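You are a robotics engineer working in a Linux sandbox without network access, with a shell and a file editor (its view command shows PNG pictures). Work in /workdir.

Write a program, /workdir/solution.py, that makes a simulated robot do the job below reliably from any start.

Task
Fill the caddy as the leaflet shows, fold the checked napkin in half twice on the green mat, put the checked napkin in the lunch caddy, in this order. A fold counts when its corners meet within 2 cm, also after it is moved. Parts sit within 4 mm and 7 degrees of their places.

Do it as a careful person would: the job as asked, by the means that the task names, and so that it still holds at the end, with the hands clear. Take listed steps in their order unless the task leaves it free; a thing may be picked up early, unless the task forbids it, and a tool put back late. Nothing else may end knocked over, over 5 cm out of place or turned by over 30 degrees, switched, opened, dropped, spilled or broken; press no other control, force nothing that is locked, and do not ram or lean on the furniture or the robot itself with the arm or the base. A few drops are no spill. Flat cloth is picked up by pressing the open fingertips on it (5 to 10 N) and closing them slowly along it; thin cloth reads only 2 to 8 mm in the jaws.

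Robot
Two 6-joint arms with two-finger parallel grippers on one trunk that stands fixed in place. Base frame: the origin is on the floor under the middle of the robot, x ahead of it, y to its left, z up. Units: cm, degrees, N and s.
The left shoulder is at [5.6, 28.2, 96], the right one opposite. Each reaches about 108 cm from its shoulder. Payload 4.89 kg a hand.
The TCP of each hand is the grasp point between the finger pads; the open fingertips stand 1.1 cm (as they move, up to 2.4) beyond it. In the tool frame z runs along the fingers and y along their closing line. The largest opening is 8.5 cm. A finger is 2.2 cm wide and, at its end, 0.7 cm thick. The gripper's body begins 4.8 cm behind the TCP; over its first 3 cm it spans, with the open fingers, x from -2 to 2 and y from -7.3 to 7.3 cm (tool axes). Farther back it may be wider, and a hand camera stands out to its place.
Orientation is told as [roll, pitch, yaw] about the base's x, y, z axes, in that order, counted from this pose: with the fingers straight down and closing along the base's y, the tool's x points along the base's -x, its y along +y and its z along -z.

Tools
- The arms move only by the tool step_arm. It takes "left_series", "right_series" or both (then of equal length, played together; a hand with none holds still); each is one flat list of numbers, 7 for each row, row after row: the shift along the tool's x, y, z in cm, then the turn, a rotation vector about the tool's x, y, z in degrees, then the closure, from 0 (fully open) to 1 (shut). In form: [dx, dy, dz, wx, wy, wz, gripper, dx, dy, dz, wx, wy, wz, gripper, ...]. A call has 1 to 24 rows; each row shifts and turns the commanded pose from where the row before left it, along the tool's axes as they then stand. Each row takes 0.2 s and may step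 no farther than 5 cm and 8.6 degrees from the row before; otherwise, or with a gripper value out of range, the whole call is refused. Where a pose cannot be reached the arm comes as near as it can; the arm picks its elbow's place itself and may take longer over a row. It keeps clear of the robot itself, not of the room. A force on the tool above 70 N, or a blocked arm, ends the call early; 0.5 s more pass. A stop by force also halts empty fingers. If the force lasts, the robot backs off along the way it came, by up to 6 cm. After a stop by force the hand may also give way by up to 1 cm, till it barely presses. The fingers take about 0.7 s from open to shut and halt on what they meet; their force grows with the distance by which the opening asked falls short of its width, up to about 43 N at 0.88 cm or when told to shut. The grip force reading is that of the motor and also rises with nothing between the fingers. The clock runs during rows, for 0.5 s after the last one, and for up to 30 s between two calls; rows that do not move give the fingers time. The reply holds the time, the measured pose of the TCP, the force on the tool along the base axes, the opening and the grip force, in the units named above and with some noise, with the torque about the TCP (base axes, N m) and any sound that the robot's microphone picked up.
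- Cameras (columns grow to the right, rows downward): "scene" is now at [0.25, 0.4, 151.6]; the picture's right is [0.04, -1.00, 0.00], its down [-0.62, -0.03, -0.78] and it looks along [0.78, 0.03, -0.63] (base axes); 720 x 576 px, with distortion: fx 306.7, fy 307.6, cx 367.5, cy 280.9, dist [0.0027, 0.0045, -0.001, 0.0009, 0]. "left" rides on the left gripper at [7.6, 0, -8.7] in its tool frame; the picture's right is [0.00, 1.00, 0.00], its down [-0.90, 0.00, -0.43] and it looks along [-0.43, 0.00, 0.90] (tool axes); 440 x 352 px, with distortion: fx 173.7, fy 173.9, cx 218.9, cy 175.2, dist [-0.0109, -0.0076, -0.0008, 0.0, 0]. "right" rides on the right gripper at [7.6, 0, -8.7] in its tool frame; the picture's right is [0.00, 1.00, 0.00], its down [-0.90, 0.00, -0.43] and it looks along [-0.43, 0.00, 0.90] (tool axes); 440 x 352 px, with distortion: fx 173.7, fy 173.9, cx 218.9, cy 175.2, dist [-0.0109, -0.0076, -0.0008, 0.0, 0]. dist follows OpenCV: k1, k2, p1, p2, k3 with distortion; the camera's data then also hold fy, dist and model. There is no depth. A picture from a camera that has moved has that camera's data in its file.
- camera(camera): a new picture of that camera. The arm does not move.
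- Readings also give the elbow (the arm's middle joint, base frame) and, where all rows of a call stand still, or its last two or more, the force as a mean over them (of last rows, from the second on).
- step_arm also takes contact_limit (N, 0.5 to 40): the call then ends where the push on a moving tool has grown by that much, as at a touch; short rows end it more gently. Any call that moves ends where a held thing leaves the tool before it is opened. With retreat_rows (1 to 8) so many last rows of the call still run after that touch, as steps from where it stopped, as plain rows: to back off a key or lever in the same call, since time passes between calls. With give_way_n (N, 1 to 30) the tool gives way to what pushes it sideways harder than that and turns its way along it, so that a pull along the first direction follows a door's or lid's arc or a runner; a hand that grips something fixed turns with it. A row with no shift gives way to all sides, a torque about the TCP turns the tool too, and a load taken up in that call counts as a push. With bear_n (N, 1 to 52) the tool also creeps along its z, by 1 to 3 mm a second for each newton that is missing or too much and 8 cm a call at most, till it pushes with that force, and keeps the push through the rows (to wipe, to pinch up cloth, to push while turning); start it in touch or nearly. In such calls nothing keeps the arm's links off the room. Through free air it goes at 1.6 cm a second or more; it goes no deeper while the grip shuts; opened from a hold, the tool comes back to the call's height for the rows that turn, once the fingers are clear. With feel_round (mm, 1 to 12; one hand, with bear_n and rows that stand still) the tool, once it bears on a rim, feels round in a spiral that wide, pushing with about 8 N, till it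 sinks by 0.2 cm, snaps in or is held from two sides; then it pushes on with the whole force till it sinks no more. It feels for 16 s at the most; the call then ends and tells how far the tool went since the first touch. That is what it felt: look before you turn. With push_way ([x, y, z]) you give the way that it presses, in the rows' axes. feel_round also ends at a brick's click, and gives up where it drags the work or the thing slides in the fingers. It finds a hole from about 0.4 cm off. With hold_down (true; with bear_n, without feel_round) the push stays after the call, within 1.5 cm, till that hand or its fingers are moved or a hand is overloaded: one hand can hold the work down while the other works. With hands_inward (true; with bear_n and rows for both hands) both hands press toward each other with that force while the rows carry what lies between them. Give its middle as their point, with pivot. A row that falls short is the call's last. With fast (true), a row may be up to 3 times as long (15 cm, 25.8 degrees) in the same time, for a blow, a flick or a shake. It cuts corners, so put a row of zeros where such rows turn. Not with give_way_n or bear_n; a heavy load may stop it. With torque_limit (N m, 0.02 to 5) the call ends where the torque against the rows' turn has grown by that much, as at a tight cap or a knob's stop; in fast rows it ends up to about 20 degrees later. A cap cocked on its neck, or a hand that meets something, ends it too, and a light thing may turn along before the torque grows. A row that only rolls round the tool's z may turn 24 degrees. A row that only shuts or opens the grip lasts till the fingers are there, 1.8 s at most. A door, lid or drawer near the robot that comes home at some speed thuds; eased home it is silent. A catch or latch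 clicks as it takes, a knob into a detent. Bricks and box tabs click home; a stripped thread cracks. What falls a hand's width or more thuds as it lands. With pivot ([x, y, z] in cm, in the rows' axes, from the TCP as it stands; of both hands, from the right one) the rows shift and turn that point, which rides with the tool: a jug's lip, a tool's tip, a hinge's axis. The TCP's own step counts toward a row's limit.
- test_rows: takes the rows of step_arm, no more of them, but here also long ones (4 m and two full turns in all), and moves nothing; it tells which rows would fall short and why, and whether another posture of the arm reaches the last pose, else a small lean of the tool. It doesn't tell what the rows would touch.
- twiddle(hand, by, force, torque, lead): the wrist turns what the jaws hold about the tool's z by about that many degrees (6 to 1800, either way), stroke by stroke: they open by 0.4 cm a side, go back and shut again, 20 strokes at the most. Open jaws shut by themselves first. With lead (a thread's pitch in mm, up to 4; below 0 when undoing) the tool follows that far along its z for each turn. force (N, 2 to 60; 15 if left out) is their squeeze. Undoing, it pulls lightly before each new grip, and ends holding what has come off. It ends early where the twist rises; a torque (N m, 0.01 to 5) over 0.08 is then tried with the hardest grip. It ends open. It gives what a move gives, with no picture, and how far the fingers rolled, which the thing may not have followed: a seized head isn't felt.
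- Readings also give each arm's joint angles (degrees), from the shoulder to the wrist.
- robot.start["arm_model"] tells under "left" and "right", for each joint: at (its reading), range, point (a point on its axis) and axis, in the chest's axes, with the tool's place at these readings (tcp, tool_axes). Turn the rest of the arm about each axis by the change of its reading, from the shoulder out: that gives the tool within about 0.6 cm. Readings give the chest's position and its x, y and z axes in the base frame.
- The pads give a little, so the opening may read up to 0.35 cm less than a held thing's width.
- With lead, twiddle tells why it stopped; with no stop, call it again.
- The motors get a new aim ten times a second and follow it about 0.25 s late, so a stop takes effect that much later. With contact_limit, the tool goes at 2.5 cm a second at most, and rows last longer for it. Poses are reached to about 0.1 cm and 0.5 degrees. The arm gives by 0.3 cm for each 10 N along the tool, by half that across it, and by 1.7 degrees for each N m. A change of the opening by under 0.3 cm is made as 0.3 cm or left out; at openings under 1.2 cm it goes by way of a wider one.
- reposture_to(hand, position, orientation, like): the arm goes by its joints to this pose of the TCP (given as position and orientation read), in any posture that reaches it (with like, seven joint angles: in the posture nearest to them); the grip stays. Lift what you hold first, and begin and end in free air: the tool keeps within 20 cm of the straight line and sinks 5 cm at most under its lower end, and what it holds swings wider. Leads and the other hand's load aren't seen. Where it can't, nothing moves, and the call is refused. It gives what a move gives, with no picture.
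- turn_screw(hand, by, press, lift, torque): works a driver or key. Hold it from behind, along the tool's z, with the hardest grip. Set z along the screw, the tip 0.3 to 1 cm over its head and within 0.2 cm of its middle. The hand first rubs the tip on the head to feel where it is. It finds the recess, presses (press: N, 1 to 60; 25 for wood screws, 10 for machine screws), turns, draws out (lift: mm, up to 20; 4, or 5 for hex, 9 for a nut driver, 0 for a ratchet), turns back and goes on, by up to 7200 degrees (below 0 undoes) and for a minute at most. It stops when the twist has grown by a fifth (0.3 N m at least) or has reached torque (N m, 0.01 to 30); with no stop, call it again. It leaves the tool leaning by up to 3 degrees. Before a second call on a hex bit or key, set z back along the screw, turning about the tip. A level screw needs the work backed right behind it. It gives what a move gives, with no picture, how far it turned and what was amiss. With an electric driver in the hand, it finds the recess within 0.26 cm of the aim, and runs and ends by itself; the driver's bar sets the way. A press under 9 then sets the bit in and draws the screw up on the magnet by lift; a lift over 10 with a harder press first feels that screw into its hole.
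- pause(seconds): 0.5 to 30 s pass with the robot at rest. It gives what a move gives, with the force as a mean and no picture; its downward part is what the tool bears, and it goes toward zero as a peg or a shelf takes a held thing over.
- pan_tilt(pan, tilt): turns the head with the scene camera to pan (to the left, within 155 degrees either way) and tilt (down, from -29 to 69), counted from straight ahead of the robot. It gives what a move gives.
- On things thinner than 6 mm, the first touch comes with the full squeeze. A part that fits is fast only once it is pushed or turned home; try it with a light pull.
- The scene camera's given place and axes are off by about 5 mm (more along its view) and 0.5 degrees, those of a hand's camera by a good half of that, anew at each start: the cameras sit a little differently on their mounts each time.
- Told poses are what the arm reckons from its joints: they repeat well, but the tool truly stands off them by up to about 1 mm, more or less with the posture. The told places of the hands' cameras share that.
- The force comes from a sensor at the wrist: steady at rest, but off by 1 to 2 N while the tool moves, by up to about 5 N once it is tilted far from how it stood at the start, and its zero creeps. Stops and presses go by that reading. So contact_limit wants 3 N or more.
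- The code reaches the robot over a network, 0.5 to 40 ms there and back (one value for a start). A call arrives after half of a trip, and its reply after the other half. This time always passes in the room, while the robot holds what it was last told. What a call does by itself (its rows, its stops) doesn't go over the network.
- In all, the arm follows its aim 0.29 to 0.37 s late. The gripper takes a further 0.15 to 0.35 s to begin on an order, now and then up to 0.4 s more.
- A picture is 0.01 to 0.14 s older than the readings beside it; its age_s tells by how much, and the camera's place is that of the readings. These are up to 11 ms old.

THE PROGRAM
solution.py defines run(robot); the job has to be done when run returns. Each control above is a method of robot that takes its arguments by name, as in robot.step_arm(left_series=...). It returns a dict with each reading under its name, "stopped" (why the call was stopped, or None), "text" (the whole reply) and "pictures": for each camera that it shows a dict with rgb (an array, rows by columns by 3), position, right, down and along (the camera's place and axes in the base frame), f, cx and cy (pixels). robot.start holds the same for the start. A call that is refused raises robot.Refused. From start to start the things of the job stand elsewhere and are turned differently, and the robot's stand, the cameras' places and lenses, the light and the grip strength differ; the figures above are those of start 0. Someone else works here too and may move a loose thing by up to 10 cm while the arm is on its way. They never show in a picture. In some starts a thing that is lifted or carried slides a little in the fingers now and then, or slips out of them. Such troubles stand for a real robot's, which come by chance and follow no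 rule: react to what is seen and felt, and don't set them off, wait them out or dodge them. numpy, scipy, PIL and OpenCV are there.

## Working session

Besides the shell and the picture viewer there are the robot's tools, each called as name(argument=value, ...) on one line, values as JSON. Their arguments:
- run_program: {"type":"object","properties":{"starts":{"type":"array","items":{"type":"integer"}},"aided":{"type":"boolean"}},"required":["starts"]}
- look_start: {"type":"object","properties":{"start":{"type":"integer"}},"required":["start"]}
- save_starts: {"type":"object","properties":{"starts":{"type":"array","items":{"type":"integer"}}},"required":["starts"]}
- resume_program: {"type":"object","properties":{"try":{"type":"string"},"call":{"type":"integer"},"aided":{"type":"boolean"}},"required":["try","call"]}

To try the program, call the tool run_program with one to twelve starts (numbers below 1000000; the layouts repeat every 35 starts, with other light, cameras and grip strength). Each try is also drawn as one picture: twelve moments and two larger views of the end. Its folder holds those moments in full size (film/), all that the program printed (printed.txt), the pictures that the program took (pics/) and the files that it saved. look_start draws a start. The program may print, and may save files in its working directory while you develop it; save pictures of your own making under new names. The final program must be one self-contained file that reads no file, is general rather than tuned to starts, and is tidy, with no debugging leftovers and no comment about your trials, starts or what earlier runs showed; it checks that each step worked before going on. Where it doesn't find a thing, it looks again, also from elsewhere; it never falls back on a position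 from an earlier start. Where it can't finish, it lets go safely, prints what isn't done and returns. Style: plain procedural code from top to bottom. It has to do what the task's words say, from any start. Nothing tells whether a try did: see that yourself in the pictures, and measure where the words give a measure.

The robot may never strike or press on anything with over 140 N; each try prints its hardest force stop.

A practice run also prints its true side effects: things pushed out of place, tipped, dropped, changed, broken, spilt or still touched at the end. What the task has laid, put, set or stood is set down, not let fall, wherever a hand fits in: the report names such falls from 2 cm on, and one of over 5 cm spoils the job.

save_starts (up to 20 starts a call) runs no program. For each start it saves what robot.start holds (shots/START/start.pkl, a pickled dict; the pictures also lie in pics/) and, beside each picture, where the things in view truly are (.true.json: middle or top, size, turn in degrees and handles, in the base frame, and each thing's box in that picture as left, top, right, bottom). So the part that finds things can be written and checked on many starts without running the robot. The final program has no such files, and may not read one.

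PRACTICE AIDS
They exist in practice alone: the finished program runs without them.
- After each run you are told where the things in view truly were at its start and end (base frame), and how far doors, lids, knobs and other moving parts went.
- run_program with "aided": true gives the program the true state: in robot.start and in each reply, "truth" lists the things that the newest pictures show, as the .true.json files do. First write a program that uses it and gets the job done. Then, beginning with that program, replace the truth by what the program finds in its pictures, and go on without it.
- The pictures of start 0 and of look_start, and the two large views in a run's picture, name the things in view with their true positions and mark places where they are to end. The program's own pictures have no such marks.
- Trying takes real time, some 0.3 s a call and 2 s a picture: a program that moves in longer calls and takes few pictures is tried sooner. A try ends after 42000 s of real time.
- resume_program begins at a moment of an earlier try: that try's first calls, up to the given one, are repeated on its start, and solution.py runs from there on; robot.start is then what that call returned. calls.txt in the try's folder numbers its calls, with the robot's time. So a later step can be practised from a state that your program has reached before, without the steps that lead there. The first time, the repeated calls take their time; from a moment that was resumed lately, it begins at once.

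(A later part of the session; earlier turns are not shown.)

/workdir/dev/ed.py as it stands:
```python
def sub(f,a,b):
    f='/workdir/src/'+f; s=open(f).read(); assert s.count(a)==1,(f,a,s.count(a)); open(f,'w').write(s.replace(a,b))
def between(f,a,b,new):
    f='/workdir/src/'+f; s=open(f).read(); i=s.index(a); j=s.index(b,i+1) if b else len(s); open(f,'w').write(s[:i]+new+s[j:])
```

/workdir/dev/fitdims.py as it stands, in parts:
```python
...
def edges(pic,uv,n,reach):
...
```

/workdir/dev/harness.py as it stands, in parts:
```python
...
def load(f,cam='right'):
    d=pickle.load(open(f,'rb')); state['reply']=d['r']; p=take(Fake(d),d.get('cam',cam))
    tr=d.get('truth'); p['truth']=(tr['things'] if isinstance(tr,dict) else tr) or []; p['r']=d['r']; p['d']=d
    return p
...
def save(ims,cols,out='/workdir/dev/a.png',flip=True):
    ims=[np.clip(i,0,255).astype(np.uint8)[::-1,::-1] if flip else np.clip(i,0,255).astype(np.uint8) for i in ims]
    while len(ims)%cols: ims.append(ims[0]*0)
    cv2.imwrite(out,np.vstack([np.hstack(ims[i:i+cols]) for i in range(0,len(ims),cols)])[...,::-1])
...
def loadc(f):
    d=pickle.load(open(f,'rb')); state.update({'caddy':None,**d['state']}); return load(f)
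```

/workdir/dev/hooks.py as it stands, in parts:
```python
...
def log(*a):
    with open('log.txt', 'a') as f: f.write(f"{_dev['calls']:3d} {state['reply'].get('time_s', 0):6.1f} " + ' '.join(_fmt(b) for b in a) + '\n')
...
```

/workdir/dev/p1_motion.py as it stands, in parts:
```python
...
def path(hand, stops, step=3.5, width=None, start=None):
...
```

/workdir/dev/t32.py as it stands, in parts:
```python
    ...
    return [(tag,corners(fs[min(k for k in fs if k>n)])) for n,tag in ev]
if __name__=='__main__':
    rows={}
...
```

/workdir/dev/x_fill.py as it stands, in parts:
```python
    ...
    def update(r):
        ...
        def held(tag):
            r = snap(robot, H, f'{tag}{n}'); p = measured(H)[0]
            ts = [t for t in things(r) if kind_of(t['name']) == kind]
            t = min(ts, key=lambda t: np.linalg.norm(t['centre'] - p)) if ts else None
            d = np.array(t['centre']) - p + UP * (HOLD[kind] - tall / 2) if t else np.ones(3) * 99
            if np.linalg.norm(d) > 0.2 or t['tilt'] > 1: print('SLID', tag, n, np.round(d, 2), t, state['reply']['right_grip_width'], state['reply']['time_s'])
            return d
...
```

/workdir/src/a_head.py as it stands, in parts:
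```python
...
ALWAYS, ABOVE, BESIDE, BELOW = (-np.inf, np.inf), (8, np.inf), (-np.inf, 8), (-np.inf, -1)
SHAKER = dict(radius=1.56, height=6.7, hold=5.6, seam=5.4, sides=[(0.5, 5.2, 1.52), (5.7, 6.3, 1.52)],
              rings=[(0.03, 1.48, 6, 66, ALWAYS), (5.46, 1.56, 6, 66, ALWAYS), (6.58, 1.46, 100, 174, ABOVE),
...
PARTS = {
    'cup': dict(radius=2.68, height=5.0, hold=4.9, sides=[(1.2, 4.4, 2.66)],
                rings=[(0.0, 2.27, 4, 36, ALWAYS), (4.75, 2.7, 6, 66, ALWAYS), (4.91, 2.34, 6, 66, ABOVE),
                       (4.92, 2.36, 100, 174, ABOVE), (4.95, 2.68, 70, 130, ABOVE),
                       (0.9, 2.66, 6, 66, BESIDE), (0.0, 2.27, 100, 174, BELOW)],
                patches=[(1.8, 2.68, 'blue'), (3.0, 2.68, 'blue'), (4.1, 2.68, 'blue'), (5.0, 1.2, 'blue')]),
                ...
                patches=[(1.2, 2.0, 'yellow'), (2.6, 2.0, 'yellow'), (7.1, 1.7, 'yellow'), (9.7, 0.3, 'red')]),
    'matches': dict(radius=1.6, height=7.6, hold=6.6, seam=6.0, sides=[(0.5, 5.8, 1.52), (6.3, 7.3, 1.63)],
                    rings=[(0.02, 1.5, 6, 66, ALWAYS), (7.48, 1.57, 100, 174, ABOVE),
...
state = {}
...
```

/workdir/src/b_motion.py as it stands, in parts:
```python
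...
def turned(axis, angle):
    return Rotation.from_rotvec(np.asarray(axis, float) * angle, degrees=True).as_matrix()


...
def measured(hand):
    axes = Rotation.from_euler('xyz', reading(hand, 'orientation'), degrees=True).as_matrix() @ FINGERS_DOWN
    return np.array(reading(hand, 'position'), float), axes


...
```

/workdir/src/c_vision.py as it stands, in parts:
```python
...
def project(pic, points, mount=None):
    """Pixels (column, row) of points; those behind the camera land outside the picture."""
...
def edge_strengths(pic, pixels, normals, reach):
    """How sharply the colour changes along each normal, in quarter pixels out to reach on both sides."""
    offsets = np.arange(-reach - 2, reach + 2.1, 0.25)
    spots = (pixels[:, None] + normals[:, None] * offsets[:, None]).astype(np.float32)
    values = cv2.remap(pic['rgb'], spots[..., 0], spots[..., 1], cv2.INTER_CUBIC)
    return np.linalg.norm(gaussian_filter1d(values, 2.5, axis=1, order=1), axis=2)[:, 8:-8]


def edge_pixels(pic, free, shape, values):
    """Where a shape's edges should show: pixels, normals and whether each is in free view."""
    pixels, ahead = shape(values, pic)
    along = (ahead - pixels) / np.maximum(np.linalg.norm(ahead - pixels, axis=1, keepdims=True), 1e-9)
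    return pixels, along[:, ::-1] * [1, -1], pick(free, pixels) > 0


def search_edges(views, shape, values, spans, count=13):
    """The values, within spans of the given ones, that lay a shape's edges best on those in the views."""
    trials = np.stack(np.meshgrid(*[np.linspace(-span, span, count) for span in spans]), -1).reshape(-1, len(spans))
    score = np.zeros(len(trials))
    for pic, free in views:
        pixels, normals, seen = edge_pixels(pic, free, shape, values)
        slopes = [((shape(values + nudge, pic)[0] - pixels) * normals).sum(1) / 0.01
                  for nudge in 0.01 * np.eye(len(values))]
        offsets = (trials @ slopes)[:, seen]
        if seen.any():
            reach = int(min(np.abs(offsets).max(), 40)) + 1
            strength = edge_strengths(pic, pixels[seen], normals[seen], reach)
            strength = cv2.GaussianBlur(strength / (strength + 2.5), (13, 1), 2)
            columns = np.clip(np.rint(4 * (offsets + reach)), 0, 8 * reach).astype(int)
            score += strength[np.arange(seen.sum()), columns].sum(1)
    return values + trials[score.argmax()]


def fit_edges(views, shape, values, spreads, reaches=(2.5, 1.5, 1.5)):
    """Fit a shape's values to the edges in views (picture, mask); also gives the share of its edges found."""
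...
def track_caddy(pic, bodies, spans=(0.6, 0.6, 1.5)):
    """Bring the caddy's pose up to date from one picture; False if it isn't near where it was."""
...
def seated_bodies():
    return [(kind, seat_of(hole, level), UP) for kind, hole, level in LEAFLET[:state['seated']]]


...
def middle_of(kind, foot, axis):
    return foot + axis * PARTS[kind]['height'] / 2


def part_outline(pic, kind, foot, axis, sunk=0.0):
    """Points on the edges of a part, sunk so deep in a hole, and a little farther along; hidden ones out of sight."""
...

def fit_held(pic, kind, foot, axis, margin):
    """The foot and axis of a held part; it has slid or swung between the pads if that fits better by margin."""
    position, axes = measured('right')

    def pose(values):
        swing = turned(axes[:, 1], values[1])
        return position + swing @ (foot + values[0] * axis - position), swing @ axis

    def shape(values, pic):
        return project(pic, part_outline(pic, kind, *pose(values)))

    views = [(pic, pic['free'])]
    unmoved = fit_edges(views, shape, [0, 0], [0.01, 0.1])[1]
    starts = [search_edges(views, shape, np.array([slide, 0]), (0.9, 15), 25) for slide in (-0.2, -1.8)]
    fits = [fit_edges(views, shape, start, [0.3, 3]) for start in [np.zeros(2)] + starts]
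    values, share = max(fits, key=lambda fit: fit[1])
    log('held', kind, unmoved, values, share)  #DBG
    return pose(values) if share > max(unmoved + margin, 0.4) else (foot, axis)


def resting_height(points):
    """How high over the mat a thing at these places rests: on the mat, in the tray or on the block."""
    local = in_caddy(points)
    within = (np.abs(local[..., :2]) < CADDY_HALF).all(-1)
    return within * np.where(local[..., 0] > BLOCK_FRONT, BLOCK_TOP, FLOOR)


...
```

```bash
cd /workdir && cat > dev/t41.py <<'EOF'
exec(open('/workdir/dev/harness.py').read())
items={it['f']:it for it in pickle.load(open('dev/held.pkl','rb'))}
ims=[]
for f in sys.argv[1:]:
    it=items['runs/'+f+'.pkl']; p=loadc(it['f']); P,A=measured('right')
    foot,ax=P+A@it['grasp'][0],A@it['grasp'][1]
    im=p['rgb'].copy(); im[p['free']==0]*=0.6
    x0,x1,y0,y1=130,310,100,280; S=4
    im=cv2.resize(im[y0:y1,x0:x1],None,fx=S,fy=S,interpolation=cv2.INTER_CUBIC)
    for q in project(p,part_outline(p,it['kind'],foot,ax))[0]:
        cv2.circle(im,(int((q[0]-x0+.5)*S),int((q[1]-y0+.5)*S)),1,(255,0,255),-1)
    ims.append(im)
save(ims,2)
EOF
python dev/t41.py 037_start1039/c025 037_start1039/c029 037_start1024/c141 037_start1024/c086
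```

```text
(no output)
```

View /workdir/dev/a.png

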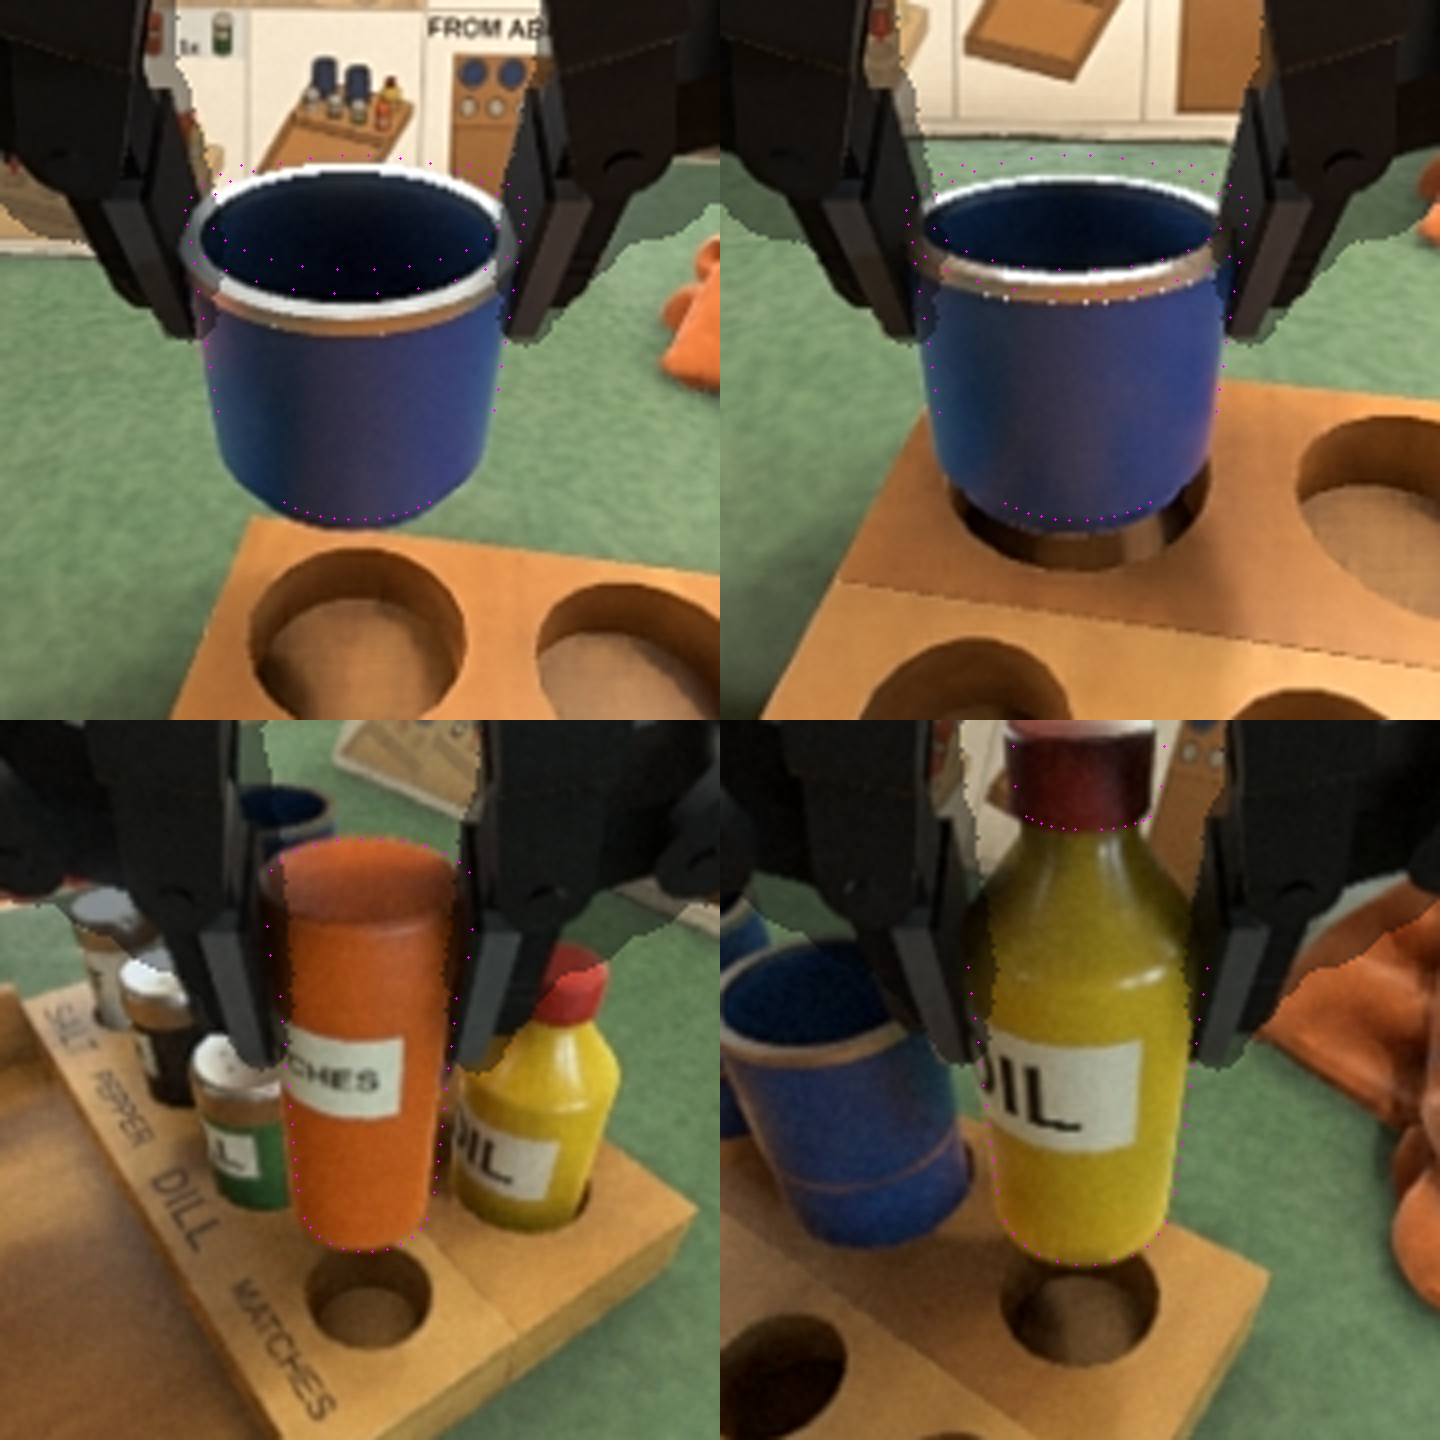

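```bash
cd /workdir && cat > dev/t42.py <<'EOF'
import glob,os,collections,numpy as np
S=collections.defaultdict(list)
for run in sorted(glob.glob('runs/02[6-9]_*')+glob.glob('runs/03[0-57]_*')):
    if not os.path.exists(run+'/log.txt'): continue
    seq=[];n=0
    for l in open(run+'/log.txt'):
        w=l.split()
        if len(w)<3: continue
        if w[2]=='grip': seq=[]; g=w[4]
        if w[2]=='lowered': seq.append(float(w[5])); k=w[3]
        if w[2]=='sits' and seq:
            S[k if k!='cup' or n<2 else 'stack'].append(seq)
            if len(seq)>1 or seq[0]>0.25: print(run,k,n,seq,'grip',g,l[11:].strip())
            seq=[]; n+=1
for k,v in S.items(): print(k,len(v),np.percentile([s[0] for s in v],[0,10,50,90,100]).round(2))
EOF
python dev/t42.py
```

```text
runs/026_start101 cup 1 [1.53, 1.51, -0.0] grip 35.60 sits cup [-0.05  0.09  0.  ] 0.82 1.00
runs/026_start101 cup 3 [0.31] grip 36.00 sits cup [-0.09  0.1   0.  ] 0.82 1.00
runs/026_start201 dill 7 [2.62, 2.27, -0.01] grip 21.80 sits dill [-0.05 -0.2   0.  ] 0.55 0.75
runs/033_start497 cup 0 [0.53] grip 31.10 sits cup [0.04 0.12 0.  ] 0.82 1.00
runs/033_start500 cup 1 [1.45, -0.02] grip 17.20 sits cup [0.02 0.11 0.  ] 0.82 0.99
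runs/033_start500 cup 2 [0.84, 0.87, 0.85, 0.77, 0.79, 0.01] grip 17.60 sits cup [0.12 0.17 0.  ] 0.74 1.00
runs/033_start506 cup 1 [1.5, -0.0] grip 26.40 sits cup [ 0.   -0.11  0.  ] 0.80 1.00
runs/035_start518 pepper 6 [2.24, 1.24, 1.27, 1.23, 1.28, 1.02] grip 19.50 sits pepper [0.18 0.07 0.  ] 0.65 0.65
runs/035_start541 cup 0 [1.45, 1.31, 2.02, 0.02] grip 21.80 sits cup [ 0.05 -0.07  0.  ] 0.84 1.00
runs/035_start541 pepper 6 [1.0] grip 24.70 sits pepper [ 0.07 -0.07  0.  ] 0.57 0.50
runs/037_start1024 matches 8 [0.46] grip 18.80 sits matches [0.35 0.02 0.  ] 0.50 1.00
runs/037_start1039 cup 0 [1.23, 0.96] grip 17.80 sits cup [0.46 0.06 0.  ] 0.36 0.09
cup 71 [-0.03 -0.01  0.01  0.12  1.53]
stack 69 [-0.08 -0.02  0.01  0.04  0.84]
oil 34 [-0.41 -0.02 -0.    0.02  0.06]
salt 34 [-0.03 -0.02  0.01  0.02  0.24]
pepper 34 [-0.03 -0.02 -0.    0.02  2.24]
dill 34 [-0.04 -0.03 -0.    0.04  2.62]
matches 34 [-0.02 -0.02 -0.    0.04  0.46]
```

```bash
cd /workdir && cat > dev/t43.py <<'EOF'
exec(open('/workdir/dev/harness.py').read())
items=pickle.load(open('dev/held.pkl','rb'))
d=pickle.load(open(items[-1]['f'],'rb'))
for t in d['truth']: print(t)
EOF
python dev/t43.py | cut -c1-600
```

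```text
{'name': 'salt shaker', 'centre': [93.3, -5.1, 77.9], 'size': [3.2, 3.2, 6.7], 'yaw': -64.0, 'tilt': 0, 'foot_top_z': [74.6, 81.3]}
{'name': 'pepper shaker', 'centre': [93.5, -10.4, 77.9], 'size': [3.2, 3.2, 6.7], 'yaw': -122.0, 'tilt': 0, 'foot_top_z': [74.6, 81.3]}
{'name': 'dill shaker', 'centre': [93.5, -15.7, 77.9], 'size': [3.2, 3.2, 6.7], 'yaw': -90.0, 'tilt': 0, 'foot_top_z': [74.6, 81.3]}
{'name': 'match safe', 'centre': [93.5, -21.2, 84.4], 'size': [3.3, 3.3, 7.6], 'yaw': -94.0, 'tilt': 0, 'foot_top_z': [80.6, 88.2]}
{'name': 'oil bottle', 'centre': [99.7, -20.4, 79.4], 'size': [4.0, 4.0, 9.7], 'yaw': -63.0, 'tilt': 0, 'foot_top_z': [74.6, 84.3]}
{'name': 'enamel cup', 'centre': [99.5, -5.7, 77.1], 'size': [5.4, 5.4, 5.0], 'yaw': -94.0, 'tilt': 0, 'foot_top_z': [74.6, 79.6]}
{'name': 'enamel cup', 'centre': [99.6, -5.6, 81.2], 'size': [5.4, 5.4, 5.0], 'yaw': -118.0, 'tilt': 0, 'foot_top_z': [78.7, 83.7]}
{'name': 'enamel cup', 'centre': [99.5, -13.1, 77.1], 'size': [5.4, 5.4, 5.0], 'yaw': -109.0, 'tilt': 0, 'foot_top_z': [74.6, 79.6]}
{'name': 'enamel cup', 'centre': [99.5, -13.2, 81.2], 'size': [5.4, 5.4, 5.0], 'yaw': -56.0, 'tilt': 0, 'foot_top_z': [78.7, 83.7]}
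{'name': 'checked napkin', 'centre': [97.0, 28.9, 74.0], 'corners': [[82.0, 14.0, 74.0], [112.0, 13.9, 74.0], [112.0, 44.0, 74.0], [82.0, 43.8, 74.2]], 'top_z': 74.4, 'own_corners': [[82.0, 43.8, 74.2], [82.0, 14.0, 74.0], [112.0, 13.9, 74.0], [112.0, 44.0, 74.0]], 'lies_open': 1.0}
{'name': 'green mat', 'top': [107.5, -1.5, 74.0], 'size': [88.0, 85.6], 'yaw': -90.0}
{'name': 'lunch caddy', 'top': [79.2, -13.0, 74.6], 'size': [20.6, 20.4], 'yaw': -90.0}
{'name': 'lunch caddy', 'centre': [85.5, -13.0, 76.0], 'size': [22.6, 35.0, 4.0], 'yaw': -90.0, 'tilt': 0, 'foot_top_z': [74.0, 78.0]}
{'name': 'loon t-shirt', 'centre': [121.3, -28.1, 76.6], 'corners': [[124.6, -40.5, 74.6], [134.6, -27.4, 77.0], [117.8, -16.6, 74.3], [106.4, -29.4, 74.8]], 'top_z': 82.1, 'own_corners': [[123.6, -33.6, 74.6], [118.9, -31.0, 74.2], [124.6, -27.1, 74.1], [106.7, -28.2, 74.7]], 'lies_open': 0.2, 'neck': [117.5, -24.1, 74.2]}
{'name': 'lunch caddy leaflet', 'centre': [127.5, 8.1, 87.3], 'size': [42.0, 19.3, 26.5], 'yaw': -101.0, 'tilt': 0, 'foot_top_z': [74.0, 100.5]}
```

```bash
cd /workdir && cat > dev/t44.py <<'EOF'
exec(open('/workdir/dev/harness.py').read())
import collections
items=pickle.load(open('dev/held.pkl','rb'))
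def search_edges2(views, shape, values, spans, count=13):
    trials = np.stack(np.meshgrid(*[np.unique(np.linspace(-span, span, count)) for span in spans]), -1).reshape(-1, len(spans))
    score = np.zeros(len(trials))
    for pic, free in views:
        pixels, normals, seen = edge_pixels(pic, free, shape, values)
        slopes = [((shape(values + nudge, pic)[0] - pixels) * normals).sum(1) / 0.01
                  for nudge in 0.01 * np.eye(len(values))]
        offsets = (trials @ slopes)[:, seen]
        if seen.any():
            reach = int(min(np.abs(offsets).max(), 40)) + 1
            strength = edge_strengths(pic, pixels[seen], normals[seen], reach)
            strength = cv2.GaussianBlur(strength / (strength + 2.5), (13, 1), 2)
            columns = np.clip(np.rint(4 * (offsets + reach)), 0, 8 * reach).astype(int)
            score += strength[np.arange(seen.sum()), columns].sum(1)
    return values + trials[score.argmax()]
def setup(pic,kind,foot,axis):
    position, axes = measured('right')
    frame=np.array([axis,axes[:,1],np.cross(axis,axes[:,1])])
    def pose(v):
        swing=turned(v[3:]@frame[1:],1)
        return position+v[1:3]@frame[1:]+swing@(foot+v[0]*axis-position), swing@axis
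    def shape(v,pic): return project(pic,part_outline(pic,kind,*pose(v)))
    return pose,shape
if __name__=='__main__':
  R=collections.defaultdict(list)
  for it in items:
    if not it['first']: continue
    p=loadc(it['f']); P,A=measured('right'); kind=it['kind']
    foot,ax=P+A@it['grasp'][0],A@it['grasp'][1]
    e=np.array(it['t']['centre'])-middle_of(kind,foot,ax)
    if abs(e[2])>0.25 or it['t']['tilt']>1: continue
    pose,shape=setup(p,kind,foot,ax); views=[(p,p['free'])]
    s0=fit_edges(views,shape,np.zeros(5),[.01,.01,.01,.1,.1])[1]
    st=search_edges2(views,shape,np.zeros(5),(0.15,0.25,0,0,0),11)
    v1,s1=fit_edges(views,shape,st,[.1,.15,.01,.1,.1])
    v2,s2=fit_edges(views,shape,st,[.3,.15,.15,3,2])
    ee=lambda v: A.T@(np.array(it['t']['centre'])-middle_of(kind,*pose(v)))
    track_caddy(p,seated_bodies()+[(kind,*pose(v1))])
    c=[t for t in p['truth'] if t['name']=='lunch caddy' and 'centre' in t][0]
    ce=A.T@np.array([*(np.array(c['centre'][:2])-state['caddy'][:2]),0])
    R[kind].append(np.r_[s0,s1,s2,v1[:2],v2,ee(np.zeros(5)),ee(v1),ee(v2),ce])
  for k,r in R.items():
    r=np.array(r); print(k,len(r)); print(' share',np.percentile(r[:,:3],[0,10,50],axis=0).T.round(2).tolist())
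    for name,sl in (('v1',slice(3,5)),('v2',slice(5,10)),('err0',slice(10,13)),('err1',slice(13,16)),('err2',slice(16,19)),('caddy',slice(19,22))): print('  ',name,r[:,sl].mean(0),r[:,sl].std(0),np.abs(r[:,sl]).max(0))
    print('   rel0',(r[:,10:13]-r[:,19:22]).std(0),'rel1',(r[:,13:16]-r[:,19:22]).std(0),'rel2',(r[:,16:19]-r[:,19:22]).std(0))
EOF
time python dev/t44.py
```

```text
cup 138
 share [[0.46, 0.74, 0.8], [0.64, 0.74, 0.8], [0.68, 0.74, 0.8]]
   v1 [-0.  0.] [0.03 0.08] [0.11 0.15]
   v2 [-0.    0.   -0.   -0.21  0.  ] [0.03 0.08 0.06 0.36 0.19] [0.12 0.15 0.28 1.6  0.76]
   err0 [-0.04  0.    0.02] [0.09 0.06 0.09] [0.22 0.18 0.28]
   err1 [-0.03 -0.    0.01] [0.08 0.1  0.07] [0.2  0.22 0.19]
   err2 [-0.03 -0.    0.01] [0.08 0.1  0.07] [0.21 0.22 0.19]
   caddy [-0.04  0.05  0.02] [0.08 0.09 0.03] [0.22 0.2  0.08]
   rel0 [0.07 0.08 0.09] rel1 [0.05 0.04 0.08] rel2 [0.05 0.04 0.07]
oil 33
 share [[0.52, 0.57, 0.71], [0.5, 0.62, 0.77], [0.58, 0.7, 0.79]]
   v1 [-0.08  0.01] [0.05 0.08] [0.16 0.14]
   v2 [-0.12  0.01 -0.18  0.95 -0.02] [0.04 0.08 0.07 0.41 0.2 ] [0.22 0.14 0.37 2.08 0.61]
   err0 [-0.11  0.01  0.05] [0.09 0.06 0.08] [0.29 0.23 0.27]
   err1 [-0.04  0.   -0.06] [0.09 0.09 0.08] [0.21 0.21 0.24]
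   err2 [-0.01  0.   -0.11] [0.09 0.09 0.09] [0.19 0.21 0.35]
   caddy [-0.09  0.04  0.03] [0.07 0.09 0.03] [0.24 0.22 0.09]
   rel0 [0.06 0.09 0.09] rel1 [0.06 0.04 0.08] rel2 [0.05 0.04 0.09]
salt 32
 share [[0.76, 0.79, 0.88], [0.76, 0.79, 0.88], [0.69, 0.81, 0.89]]
   v1 [0.03 0.  ] [0.04 0.07] [0.17 0.15]
   v2 [0.03 0.01 0.04 0.77 0.05] [0.03 0.08 0.06 0.2  0.27] [0.12 0.16 0.18 1.14 0.58]
   err0 [-0.04  0.01  0.02] [0.11 0.06 0.09] [0.33 0.17 0.23]
   err1 [-0.09  0.    0.07] [0.09 0.08 0.09] [0.29 0.19 0.24]
   err2 [-0.1   0.    0.08] [0.09 0.09 0.09] [0.28 0.19 0.27]
   caddy [-0.04  0.03  0.01] [0.07 0.09 0.03] [0.16 0.17 0.06]
   rel0 [0.07 0.09 0.09] rel1 [0.05 0.04 0.09] rel2 [0.05 0.04 0.09]
pepper 34
 share [[0.57, 0.7, 0.8], [0.59, 0.73, 0.8], [0.61, 0.74, 0.81]]
   v1 [ 0.01 -0.  ] [0.03 0.08] [0.1  0.15]
   v2 [ 0.    0.   -0.01  0.36  0.14] [0.03 0.09 0.06 0.31 0.28] [0.09 0.16 0.16 1.19 0.79]
   err0 [-0.07  0.01  0.02] [0.09 0.06 0.07] [0.2  0.16 0.21]
   err1 [-0.08  0.01  0.03] [0.09 0.1  0.07] [0.2  0.22 0.22]
   err2 [-0.07  0.01  0.02] [0.09 0.1  0.08] [0.21 0.19 0.24]
   caddy [-0.06  0.03  0.02] [0.07 0.09 0.03] [0.2  0.21 0.07]
   rel0 [0.06 0.09 0.07] rel1 [0.04 0.04 0.07] rel2 [0.04 0.04 0.08]
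dill 31
 share [[0.7, 0.76, 0.84], [0.74, 0.77, 0.83], [0.73, 0.77, 0.83]]
   v1 [ 0.02 -0.01] [0.03 0.07] [0.12 0.15]
   v2 [ 0.02 -0.01 -0.01  0.56  0.21] [0.04 0.07 0.05 0.27 0.27] [0.11 0.14 0.13 1.33 0.79]
   err0 [-0.08  0.    0.03] [0.09 0.06 0.08] [0.23 0.18 0.2 ]
   err1 [-0.09  0.02  0.06] [0.08 0.09 0.07] [0.23 0.21 0.22]
   err2 [-0.09  0.02  0.05] [0.09 0.1  0.07] [0.25 0.21 0.17]
   caddy [-0.07  0.02  0.02] [0.08 0.09 0.03] [0.22 0.17 0.08]
   rel0 [0.05 0.07 0.08] rel1 [0.03 0.03 0.07] rel2 [0.04 0.03 0.06]
matches 34
 share [[0.68, 0.7, 0.81], [0.69, 0.72, 0.82], [0.68, 0.79, 0.87]]
   v1 [0.02 0.01] [0.03 0.06] [0.09 0.13]
   v2 [ 0.1   0.03  0.36 -2.76  0.05] [0.06 0.08 0.23 1.9  0.45] [0.21 0.18 0.88 7.73 1.19]
   err0 [-0.08  0.01  0.02] [0.1  0.06 0.09] [0.22 0.14 0.2 ]
   err1 [-0.1   0.    0.04] [0.09 0.08 0.08] [0.27 0.17 0.22]
   err2 [-0.26 -0.01  0.19] [0.15 0.09 0.11] [0.53 0.21 0.5 ]
   caddy [-0.09  0.    0.03] [0.08 0.09 0.03] [0.25 0.2  0.09]
   rel0 [0.05 0.08 0.08] rel1 [0.04 0.03 0.07] rel2 [0.12 0.03 0.11]
real	1m26.335s
user	1m55.914s
sys	0m0.232s
```

```bash
cd /workdir && cat > dev/t45.py <<'EOF'
exec(open('/workdir/dev/t44.py').read().split("if __name__")[0])
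import copy
base=copy.deepcopy(PARTS)
def ev(kind,label):
    R=[]
    for it in [i for i in items if i['kind']==kind and i['first']][::2]:
        p=cache.get(it['f'])
        if p is None: p=cache[it['f']]=loadc(it['f'])
        state.update(p['d']['state']); state['reply']=p['r']
        P,A=measured('right'); foot,ax=P+A@it['grasp'][0],A@it['grasp'][1]
        e=np.array(it['t']['centre'])-middle_of(kind,foot,ax)
        if abs(e[2])>0.25 or it['t']['tilt']>1: continue
        pose,shape=setup(p,kind,foot,ax); views=[(p,p['free'])]
        st=search_edges2(views,shape,np.zeros(5),(0.15,0.25,0,0,0),11)
        v1,s1=fit_edges(views,shape,st,[.1,.15,.01,.1,.1]); v2,s2=fit_edges(views,shape,st,[.3,.15,.15,3,2])
        R.append(np.r_[s1,s2,v2])
    R=np.array(R); print(kind,label,R.mean(0),R.std(0))
cache={}
for r in (1.46,1.49,1.52,1.55,1.58):
    PARTS['matches']['sides']=[(0.5,5.8,r),(6.3,7.3,1.63)]; ev('matches',r)
for r in (1.94,1.97,2.0):
    PARTS['oil']['sides']=[(0.6,6.3,r),(8.8,9.5,1.02)]; ev('oil',r)
EOF
time python dev/t45.py
```

```text
matches 1.46 [ 0.63  0.76  0.28  0.06  0.98 -7.72  0.3 ] [0.06 0.05 0.1  0.1  0.36 2.82 0.54]
matches 1.49 [ 0.69  0.81  0.17  0.03  0.58 -4.55  0.04] [0.07 0.07 0.08 0.1  0.3  2.43 0.47]
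matches 1.52 [ 0.82  0.86  0.09  0.04  0.29 -2.19  0.01] [0.06 0.05 0.05 0.09 0.2  1.62 0.48]
matches 1.55 [ 0.87  0.88  0.04  0.04  0.07 -0.48 -0.02] [0.04 0.04 0.03 0.08 0.08 0.46 0.32]
matches 1.58 [ 0.85  0.86 -0.02  0.04 -0.14  1.25  0.01] [0.05 0.04 0.03 0.07 0.11 0.8  0.3 ]
oil 1.94 [ 0.79  0.81 -0.1   0.04 -0.14  0.79 -0.  ] [0.09 0.08 0.05 0.07 0.08 0.48 0.24]
oil 1.97 [ 0.78  0.78 -0.11  0.04 -0.16  0.91 -0.05] [0.09 0.08 0.05 0.07 0.08 0.43 0.23]
oil 2.0 [ 0.74  0.75 -0.12  0.04 -0.18  0.99 -0.15] [0.1  0.09 0.06 0.07 0.08 0.48 0.22]
real	0m21.042s
user	0m20.588s
sys	0m0.397s
```

```bash
cd /workdir && cat > dev/t46.py <<'EOF'
exec(open('/workdir/dev/t45.py').read().split("for r in (1.46")[0])
r0=list(base['oil']['rings'])
for rs,rc,h,rr in ((1.96,1.02,8.51,0.98),(1.96,1.0,8.51,0.98),(1.96,1.0,8.45,1.0),(1.96,1.0,8.4,0.98),(1.96,0.98,8.51,0.9),(1.96,1.04,8.45,0.98)):
    PARTS['oil']['sides']=[(0.6,6.3,rs),(8.8,9.5,rc)]; PARTS['oil']['rings']=[r0[0],(h,rr,10,60,ALWAYS)]+r0[2:]; ev('oil',(rs,rc,h,rr))
for r in (1.5,1.52,1.54):
    PARTS['salt']['sides']=[(0.5,5.2,r),(5.7,6.3,1.52)]; ev('salt',r)
    PARTS['dill']['sides']=[(0.5,5.2,r),(5.7,6.3,1.52)]; ev('dill',r)
EOF
time python dev/t46.py
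```

```text
oil (1.96, 1.02, 8.51, 0.98) [ 0.79  0.79 -0.11  0.04 -0.15  0.88 -0.03] [0.09 0.08 0.05 0.07 0.08 0.43 0.23]
oil (1.96, 1.0, 8.51, 0.98) [ 0.76  0.78 -0.09  0.04 -0.12  0.66 -0.05] [0.09 0.08 0.05 0.07 0.08 0.5  0.23]
oil (1.96, 1.0, 8.45, 1.0) [ 0.69  0.77 -0.07  0.04 -0.18  1.5  -0.06] [0.09 0.1  0.09 0.07 0.13 0.98 0.28]
oil (1.96, 1.0, 8.4, 0.98) [ 0.69  0.7  -0.05  0.04 -0.1   0.84 -0.06] [0.1  0.1  0.08 0.07 0.1  0.79 0.24]
oil (1.96, 0.98, 8.51, 0.9) [ 0.74  0.73 -0.1   0.03 -0.08  0.18 -0.1 ] [0.08 0.09 0.06 0.07 0.1  0.62 0.22]
oil (1.96, 1.04, 8.45, 0.98) [ 0.69  0.8  -0.13  0.04 -0.28  2.06 -0.03] [0.09 0.08 0.05 0.07 0.08 0.45 0.23]
salt 1.5 [0.77 0.77 0.05 0.03 0.06 0.7  0.14] [0.05 0.06 0.04 0.07 0.06 0.19 0.27]
dill 1.5 [ 0.82  0.82  0.02  0.02 -0.    0.62  0.23] [0.06 0.06 0.04 0.07 0.05 0.31 0.29]
salt 1.52 [0.87 0.87 0.04 0.04 0.05 0.73 0.09] [0.05 0.06 0.03 0.07 0.06 0.17 0.23]
dill 1.52 [ 0.84  0.85  0.01  0.02 -0.01  0.62  0.24] [0.06 0.05 0.04 0.06 0.05 0.31 0.24]
salt 1.54 [0.9  0.9  0.03 0.04 0.04 0.73 0.12] [0.04 0.05 0.04 0.08 0.05 0.18 0.25]
dill 1.54 [ 0.84  0.84  0.01  0.03 -0.02  0.63  0.26] [0.05 0.05 0.04 0.07 0.06 0.3  0.26]
real	0m32.482s
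user	0m32.168s
sys	0m0.452s
```

```bash
cd /workdir && python - <<'EOF'
exec(open('/workdir/dev/ed.py').read())
sub('a_head.py',"sides=[(0.5, 5.8, 1.52), (6.3, 7.3, 1.63)]","sides=[(0.5, 5.8, 1.55), (6.3, 7.3, 1.63)]")
sub('a_head.py',"sides=[(0.5, 5.2, 1.52), (5.7, 6.3, 1.52)]","sides=[(0.5, 5.2, 1.53), (5.7, 6.3, 1.52)]")
sub('c_vision.py',"    trials = np.stack(np.meshgrid(*[np.linspace(-span, span, count) for span in spans]), -1).reshape(-1, len(spans))\n",
"    trials = np.array(list(itertools.product(*[np.unique(np.linspace(-span, span, count)) for span in spans])))\n")
between('c_vision.py','def fit_held(','def resting_height(','''def fit_held(pic, kind, foot, axis):
    """The foot and axis of a held part, which may have slid or swung between the pads; and the share of its edges."""
    position, axes = measured('right')
    across = np.array([axes[:, 1], np.cross(axis, axes[:, 1])])

    def pose(values):
        swing = turned(values[3:] @ across, 1)
        return position + values[1:3] @ across + swing @ (foot + values[0] * axis - position), swing @ axis

    def shape(values, pic):
        return project(pic, part_outline(pic, kind, *pose(values)))

    views = [(pic, pic['free'])]
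    start = search_edges(views, shape, np.zeros(5), (0.15, 0.25, 0, 0, 0))
    steady, steady_share = fit_edges(views, shape, start, [0.1, 0.15, 0.01, 0.1, 0.1])
    starts = [search_edges(views, shape, np.array([slide, steady[1], 0, swing, 0]), (0.45, 0.15, 0, 6, 0))
              for slide in (0.2, -0.6, -1.4, -2.2, -3.0) for swing in (-11, 0, 11)]
    fits = [fit_edges(views, shape, start, [0.3, 0.15, 0.05, 3, 3]) for start in [steady] + starts]
    moved, share = max(fits, key=lambda fit: fit[1])
    log('held', kind, steady[:2], steady_share, moved, share)  #DBG
    return (*pose(moved), share) if share > steady_share + 0.1 else (*pose(steady), steady_share)


''')
EOF
cat > dev/t47.py <<'EOF'
exec(open('/workdir/dev/harness.py').read())
items=pickle.load(open('dev/held.pkl','rb'))
part=int(sys.argv[1]); out=[]
def log(*a):
    if a[0]=='held': out.append(a)
T=[]
for it in items[part::2]:
    p=loadc(it['f']); P,A=measured('right'); kind=it['kind']
    foot,ax=P+A@it['grasp'][0],A@it['grasp'][1]
    e0=np.array(it['t']['centre'])-middle_of(kind,foot,ax)
    odd=abs(e0[2])>0.25 or it['t']['tilt']>1 or not it['first']
    if len(sys.argv)>2 and not odd: continue
    t=time.time(); f,a,s=fit_held(p,kind,foot,ax); T.append(time.time()-t)
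    e=np.array(it['t']['centre'])-middle_of(kind,f,a); tilt=np.degrees(np.arccos(min(a[2],1)))
    o=out[-1]
    if odd or o[5]>o[3]+0.07 or s<0.6: print('ODD' if odd else 'std',it['f'][5:],kind,'true dz %.2f tilt'%e0[2],it['t']['tilt'],'| steady',o[2],'%.2f'%o[3],'moved',o[4],'%.2f'%o[5],'| err',e,'tilt %.1f'%tilt)
print(np.mean(T))
EOF
export OMP_NUM_THREADS=1 OPENBLAS_NUM_THREADS=1; (python dev/t47.py 0 > /tmp/o0 &  python dev/t47.py 1 > /tmp/o1; wait); sort /tmp/o0 /tmp/o1
```

```text
1.3219519514026064
1.3317249312545314
ODD 026_start101/c042.pkl cup true dz 0.03 tilt 0 | steady [-0.04  0.1 ] 0.66 moved [-0.03  0.09  0.18 -0.36 -0.31] 0.68 | err [ 0.07 -0.19  0.06] tilt 0.2
ODD 026_start101/c047.pkl cup true dz 0.04 tilt 0 | steady [-0.03  0.1 ] 0.73 moved [-0.03  0.09  0.17  0.1  -0.27] 0.71 | err [ 0.06 -0.18  0.07] tilt 0.1
ODD 026_start11/c093.pkl oil true dz -0.69 tilt 0 | steady [-0.09  0.11] 0.40 moved [-0.72  0.1   0.    0.85  0.06] 0.88 | err [0.03 0.07 0.03] tilt 0.7
ODD 026_start11/c132.pkl dill true dz -0.31 tilt 1 | steady [-0.16  0.11] 0.86 moved [-0.18  0.11 -0.03  1.    0.71] 0.84 | err [ 0.12  0.14 -0.14] tilt 1.3
ODD 026_start201/c119.pkl dill true dz -2.55 tilt 2 | steady [-0.25 -0.13] 0.35 moved [-2.64 -0.03  0.   -0.26  1.34] 0.83 | err [-0.01  0.08  0.08] tilt 1.7
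ODD 026_start201/c123.pkl dill true dz -2.48 tilt 2 | steady [-0.15 -0.09] 0.26 moved [-2.55 -0.02  0.01  1.34  0.81] 0.72 | err [0.16 0.15 0.07] tilt 1.9
ODD 026_start201/c127.pkl dill true dz -2.47 tilt 3 | steady [0.11 0.23] 0.33 moved [-2.6  -0.05 -0.02  1.05  0.89] 0.81 | err [0.09 0.06 0.12] tilt 3.4
ODD 026_start46/c050.pkl cup true dz -0.27 tilt 1 | steady [-0.18  0.28] 0.23 moved [-0.32  0.    0.2  -1.76 -0.05] 0.79 | err [0.13 0.   0.05] tilt 1.7
ODD 033_start500/c043.pkl cup true dz 0.00 tilt 1 | steady [0.   0.14] 0.70 moved [-0.02  0.13 -0.01 -1.52 -0.76] 0.72 | err [ 0.05 -0.08  0.  ] tilt 1.3
ODD 033_start500/c060.pkl cup true dz -0.02 tilt 4 | steady [-0.03  0.13] 0.83 moved [-0.03  0.11 -0.14 -3.96 -0.42] 0.81 | err [ 0.01 -0.13  0.02] tilt 3.9
ODD 033_start500/c064.pkl cup true dz -0.07 tilt 4 | steady [-0.12  0.08] 0.46 moved [-0.01  0.11 -0.1  -4.18 -0.71] 0.84 | err [ 0.   -0.1  -0.05] tilt 4.4
ODD 033_start500/c068.pkl cup true dz -0.07 tilt 4 | steady [-0.11  0.08] 0.45 moved [-0.03  0.13 -0.08 -5.84 -0.27] 0.83 | err [-0.02 -0.11 -0.03] tilt 5.7
ODD 033_start500/c072.pkl cup true dz -0.06 tilt 7 | steady [-0.03  0.07] 0.46 moved [ 0.03  0.13 -0.04 -6.79 -0.6 ] 0.81 | err [ 0.01 -0.19 -0.08] tilt 7.0
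ODD 033_start500/c076.pkl cup true dz 0.03 tilt 7 | steady [-0.03  0.09] 0.43 moved [ 0.02  0.13 -0.03 -6.76 -0.61] 0.77 | err [-0.01 -0.09  0.01] tilt 7.0
ODD 033_start506/c044.pkl cup true dz 0.10 tilt 0 | steady [ 0.   -0.11] 0.74 moved [-0.   -0.11 -0.05 -0.11 -0.16] 0.72 | err [0.08 0.11 0.1 ] tilt 0.3
ODD 034_start511/c118.pkl dill true dz -1.47 tilt 3 | steady [-0.25 -0.05] 0.37 moved [-1.48 -0.02  0.04 -2.    0.35] 0.88 | err [0.14 0.09 0.01] tilt 2.0
ODD 035_start518/c109.pkl pepper true dz 0.02 tilt 0 | steady [ 0.11 -0.12] 0.72 moved [ 0.07 -0.12 -0.06  0.3   0.12] 0.77 | err [ 0.12  0.14 -0.08] tilt 0.3
ODD 035_start518/c114.pkl pepper true dz -0.03 tilt 6 | steady [ 0.08 -0.11] 0.90 moved [ 0.19 -0.09  0.49 -5.08  0.43] 0.88 | err [ 0.12  0.09 -0.11] tilt 5.5
ODD 035_start518/c119.pkl pepper true dz 0.01 tilt 6 | steady [ 0.09 -0.09] 0.92 moved [ 0.08 -0.08 -0.02  0.24  0.25] 0.95 | err [ 0.04  0.12 -0.07] tilt 5.4
ODD 035_start518/c124.pkl pepper true dz -0.03 tilt 5 | steady [ 0.09 -0.09] 0.88 moved [ 0.08 -0.07 -0.03  0.17  0.39] 0.90 | err [ 0.11  0.12 -0.12] tilt 5.4
ODD 035_start518/c128.pkl pepper true dz 0.02 tilt 5 | steady [ 0.08 -0.1 ] 0.74 moved [ 0.18 -0.07  0.46 -4.72  0.47] 0.78 | err [ 0.12  0.11 -0.06] tilt 5.3
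ODD 035_start530/c105.pkl salt true dz -1.68 tilt 4 | steady [-0.19 -0.18] 0.38 moved [-1.64 -0.08  0.28 -3.45  1.2 ] 0.94 | err [ 0.11  0.16 -0.04] tilt 3.7
ODD 035_start541/c030.pkl cup true dz -0.08 tilt 4 | steady [ 0.04 -0.11] 0.64 moved [-0.01 -0.1   0.05 -4.36  0.1 ] 0.80 | err [-0.14  0.1  -0.07] tilt 4.5
ODD 035_start541/c034.pkl cup true dz -0.09 tilt 4 | steady [-0.21 -0.1 ] 0.44 moved [-0.   -0.1   0.02 -4.54  0.09] 0.80 | err [-0.13  0.08 -0.09] tilt 4.5
ODD 035_start541/c038.pkl cup true dz -0.04 tilt 4 | steady [ 0.08 -0.09] 0.66 moved [ 0.03 -0.09  0.06 -4.52  0.12] 0.85 | err [-0.06  0.1  -0.08] tilt 4.4
ODD 035_start551/c093.pkl salt true dz -0.07 tilt 2 | steady [-0.14 -0.04] 0.88 moved [-0.13 -0.05  0.09 -1.42 -0.07] 0.90 | err [0.15 0.14 0.07] tilt 1.3
ODD 037_start1039/c025.pkl cup true dz -0.33 tilt 3 | steady [-0.27  0.09] 0.70 moved [-0.35  0.09  0.13 -2.6  -0.02] 0.80 | err [ 0.03 -0.13 -0.06] tilt 1.6
ODD 037_start1039/c029.pkl cup true dz -0.28 tilt 8 | steady [-0.28  0.12] 0.67 moved [-0.32  0.14 -0.05  3.48  0.26] 0.74 | err [ 0.01 -0.21 -0.01] tilt 7.1
std 026_start100/c077.pkl oil true dz -0.03 tilt 0 | steady [0.01 0.1 ] 0.59 moved [ -1.58   0.13   0.28 -10.53   0.04] 0.63 | err [-0.02  0.   -0.03] tilt 0.2
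std 026_start101/c114.pkl pepper true dz -0.03 tilt 0 | steady [-0.02  0.06] 0.57 moved [-0.81 -0.01  0.15  2.47  1.22] 0.63 | err [ 0.1  -0.2  -0.01] tilt 0.1
std 026_start101/c140.pkl matches true dz 0.09 tilt 0 | steady [0.07 0.08] 0.87 moved [ 0.05  0.05  0.02  0.44 -0.39] 0.95 | err [ 0.12 -0.13  0.02] tilt 0.0
std 026_start200/c105.pkl pepper true dz 0.01 tilt 0 | steady [ 0.05 -0.11] 0.71 moved [ 0.12 -0.08  0.4  -4.58 -0.37] 0.83 | err [ 0.3   0.23 -0.12] tilt 4.4
std 033_start495/c078.pkl oil true dz 0.08 tilt 0 | steady [0.01 0.08] 0.61 moved [-0.22  0.1  -0.37  2.09  0.5 ] 0.69 | err [ 0.1  -0.04  0.07] tilt 0.6
std 033_start500/c103.pkl oil true dz -0.06 tilt 0 | steady [-0.08  0.11] 0.62 moved [-0.15  0.1  -0.23  0.85  0.05] 0.74 | err [-0.07 -0.11  0.1 ] tilt 0.6
std 033_start500/c129.pkl pepper true dz 0.03 tilt 0 | steady [-0.01  0.14] 0.88 moved [ 0.09  0.18  0.42 -4.86  0.55] 0.95 | err [ 0.04 -0.15  0.04] tilt 0.3
std 033_start502/c090.pkl oil true dz 0.05 tilt 0 | steady [-0.05  0.03] 0.68 moved [-0.11  0.03 -0.14  0.62 -0.  ] 0.75 | err [0.1 0.1 0.1] tilt 0.4
std 033_start503/c105.pkl pepper true dz -0.10 tilt 1 | steady [-0.02 -0.05] 0.88 moved [ 0.1  -0.03  0.45 -4.49 -0.13] 0.95 | err [-0.02  0.19 -0.08] tilt 0.5
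std 033_start503/c118.pkl dill true dz -0.14 tilt 0 | steady [0.01 0.01] 0.74 moved [-0.06  0.01 -0.1   0.61  0.07] 0.81 | err [ 0.04  0.26 -0.16] tilt 0.1
std 033_start504/c105.pkl pepper true dz 0.13 tilt 0 | steady [-0.  -0.1] 0.81 moved [ 0.08 -0.07  0.39 -4.15  0.45] 0.88 | err [0.04 0.11 0.13] tilt 0.4
std 033_start510/c105.pkl pepper true dz 0.05 tilt 0 | steady [0.03 0.02] 0.80 moved [ 0.14  0.02  0.47 -4.43  0.11] 0.88 | err [ 0.02 -0.13  0.02] tilt 0.5
std 034_start511/c078.pkl oil true dz 0.02 tilt 0 | steady [-0.02 -0.06] 0.61 moved [-0.13 -0.06 -0.19  0.85  0.01] 0.73 | err [-0.02 -0.03  0.14] tilt 1.1
std 035_start527/c144.pkl pepper true dz -0.10 tilt 0 | steady [-0.03 -0.01] 0.84 moved [ 0.08  0.02  0.49 -4.05  0.42] 0.93 | err [ 0.13  0.1  -0.07] tilt 0.3
std 035_start530/c091.pkl oil true dz -0.03 tilt 0 | steady [-0.08 -0.1 ] 0.50 moved [-0.16 -0.11 -0.16  1.15 -0.02] 0.68 | err [-0.11  0.09  0.13] tilt 1.4
std 037_start1024/c044.pkl cup true dz -0.05 tilt 1 | steady [-0.1   0.08] 0.64 moved [-0.11  0.07  0.05 -1.   -0.34] 0.78 | err [ 0.11 -0.08  0.06] tilt 1.3
```

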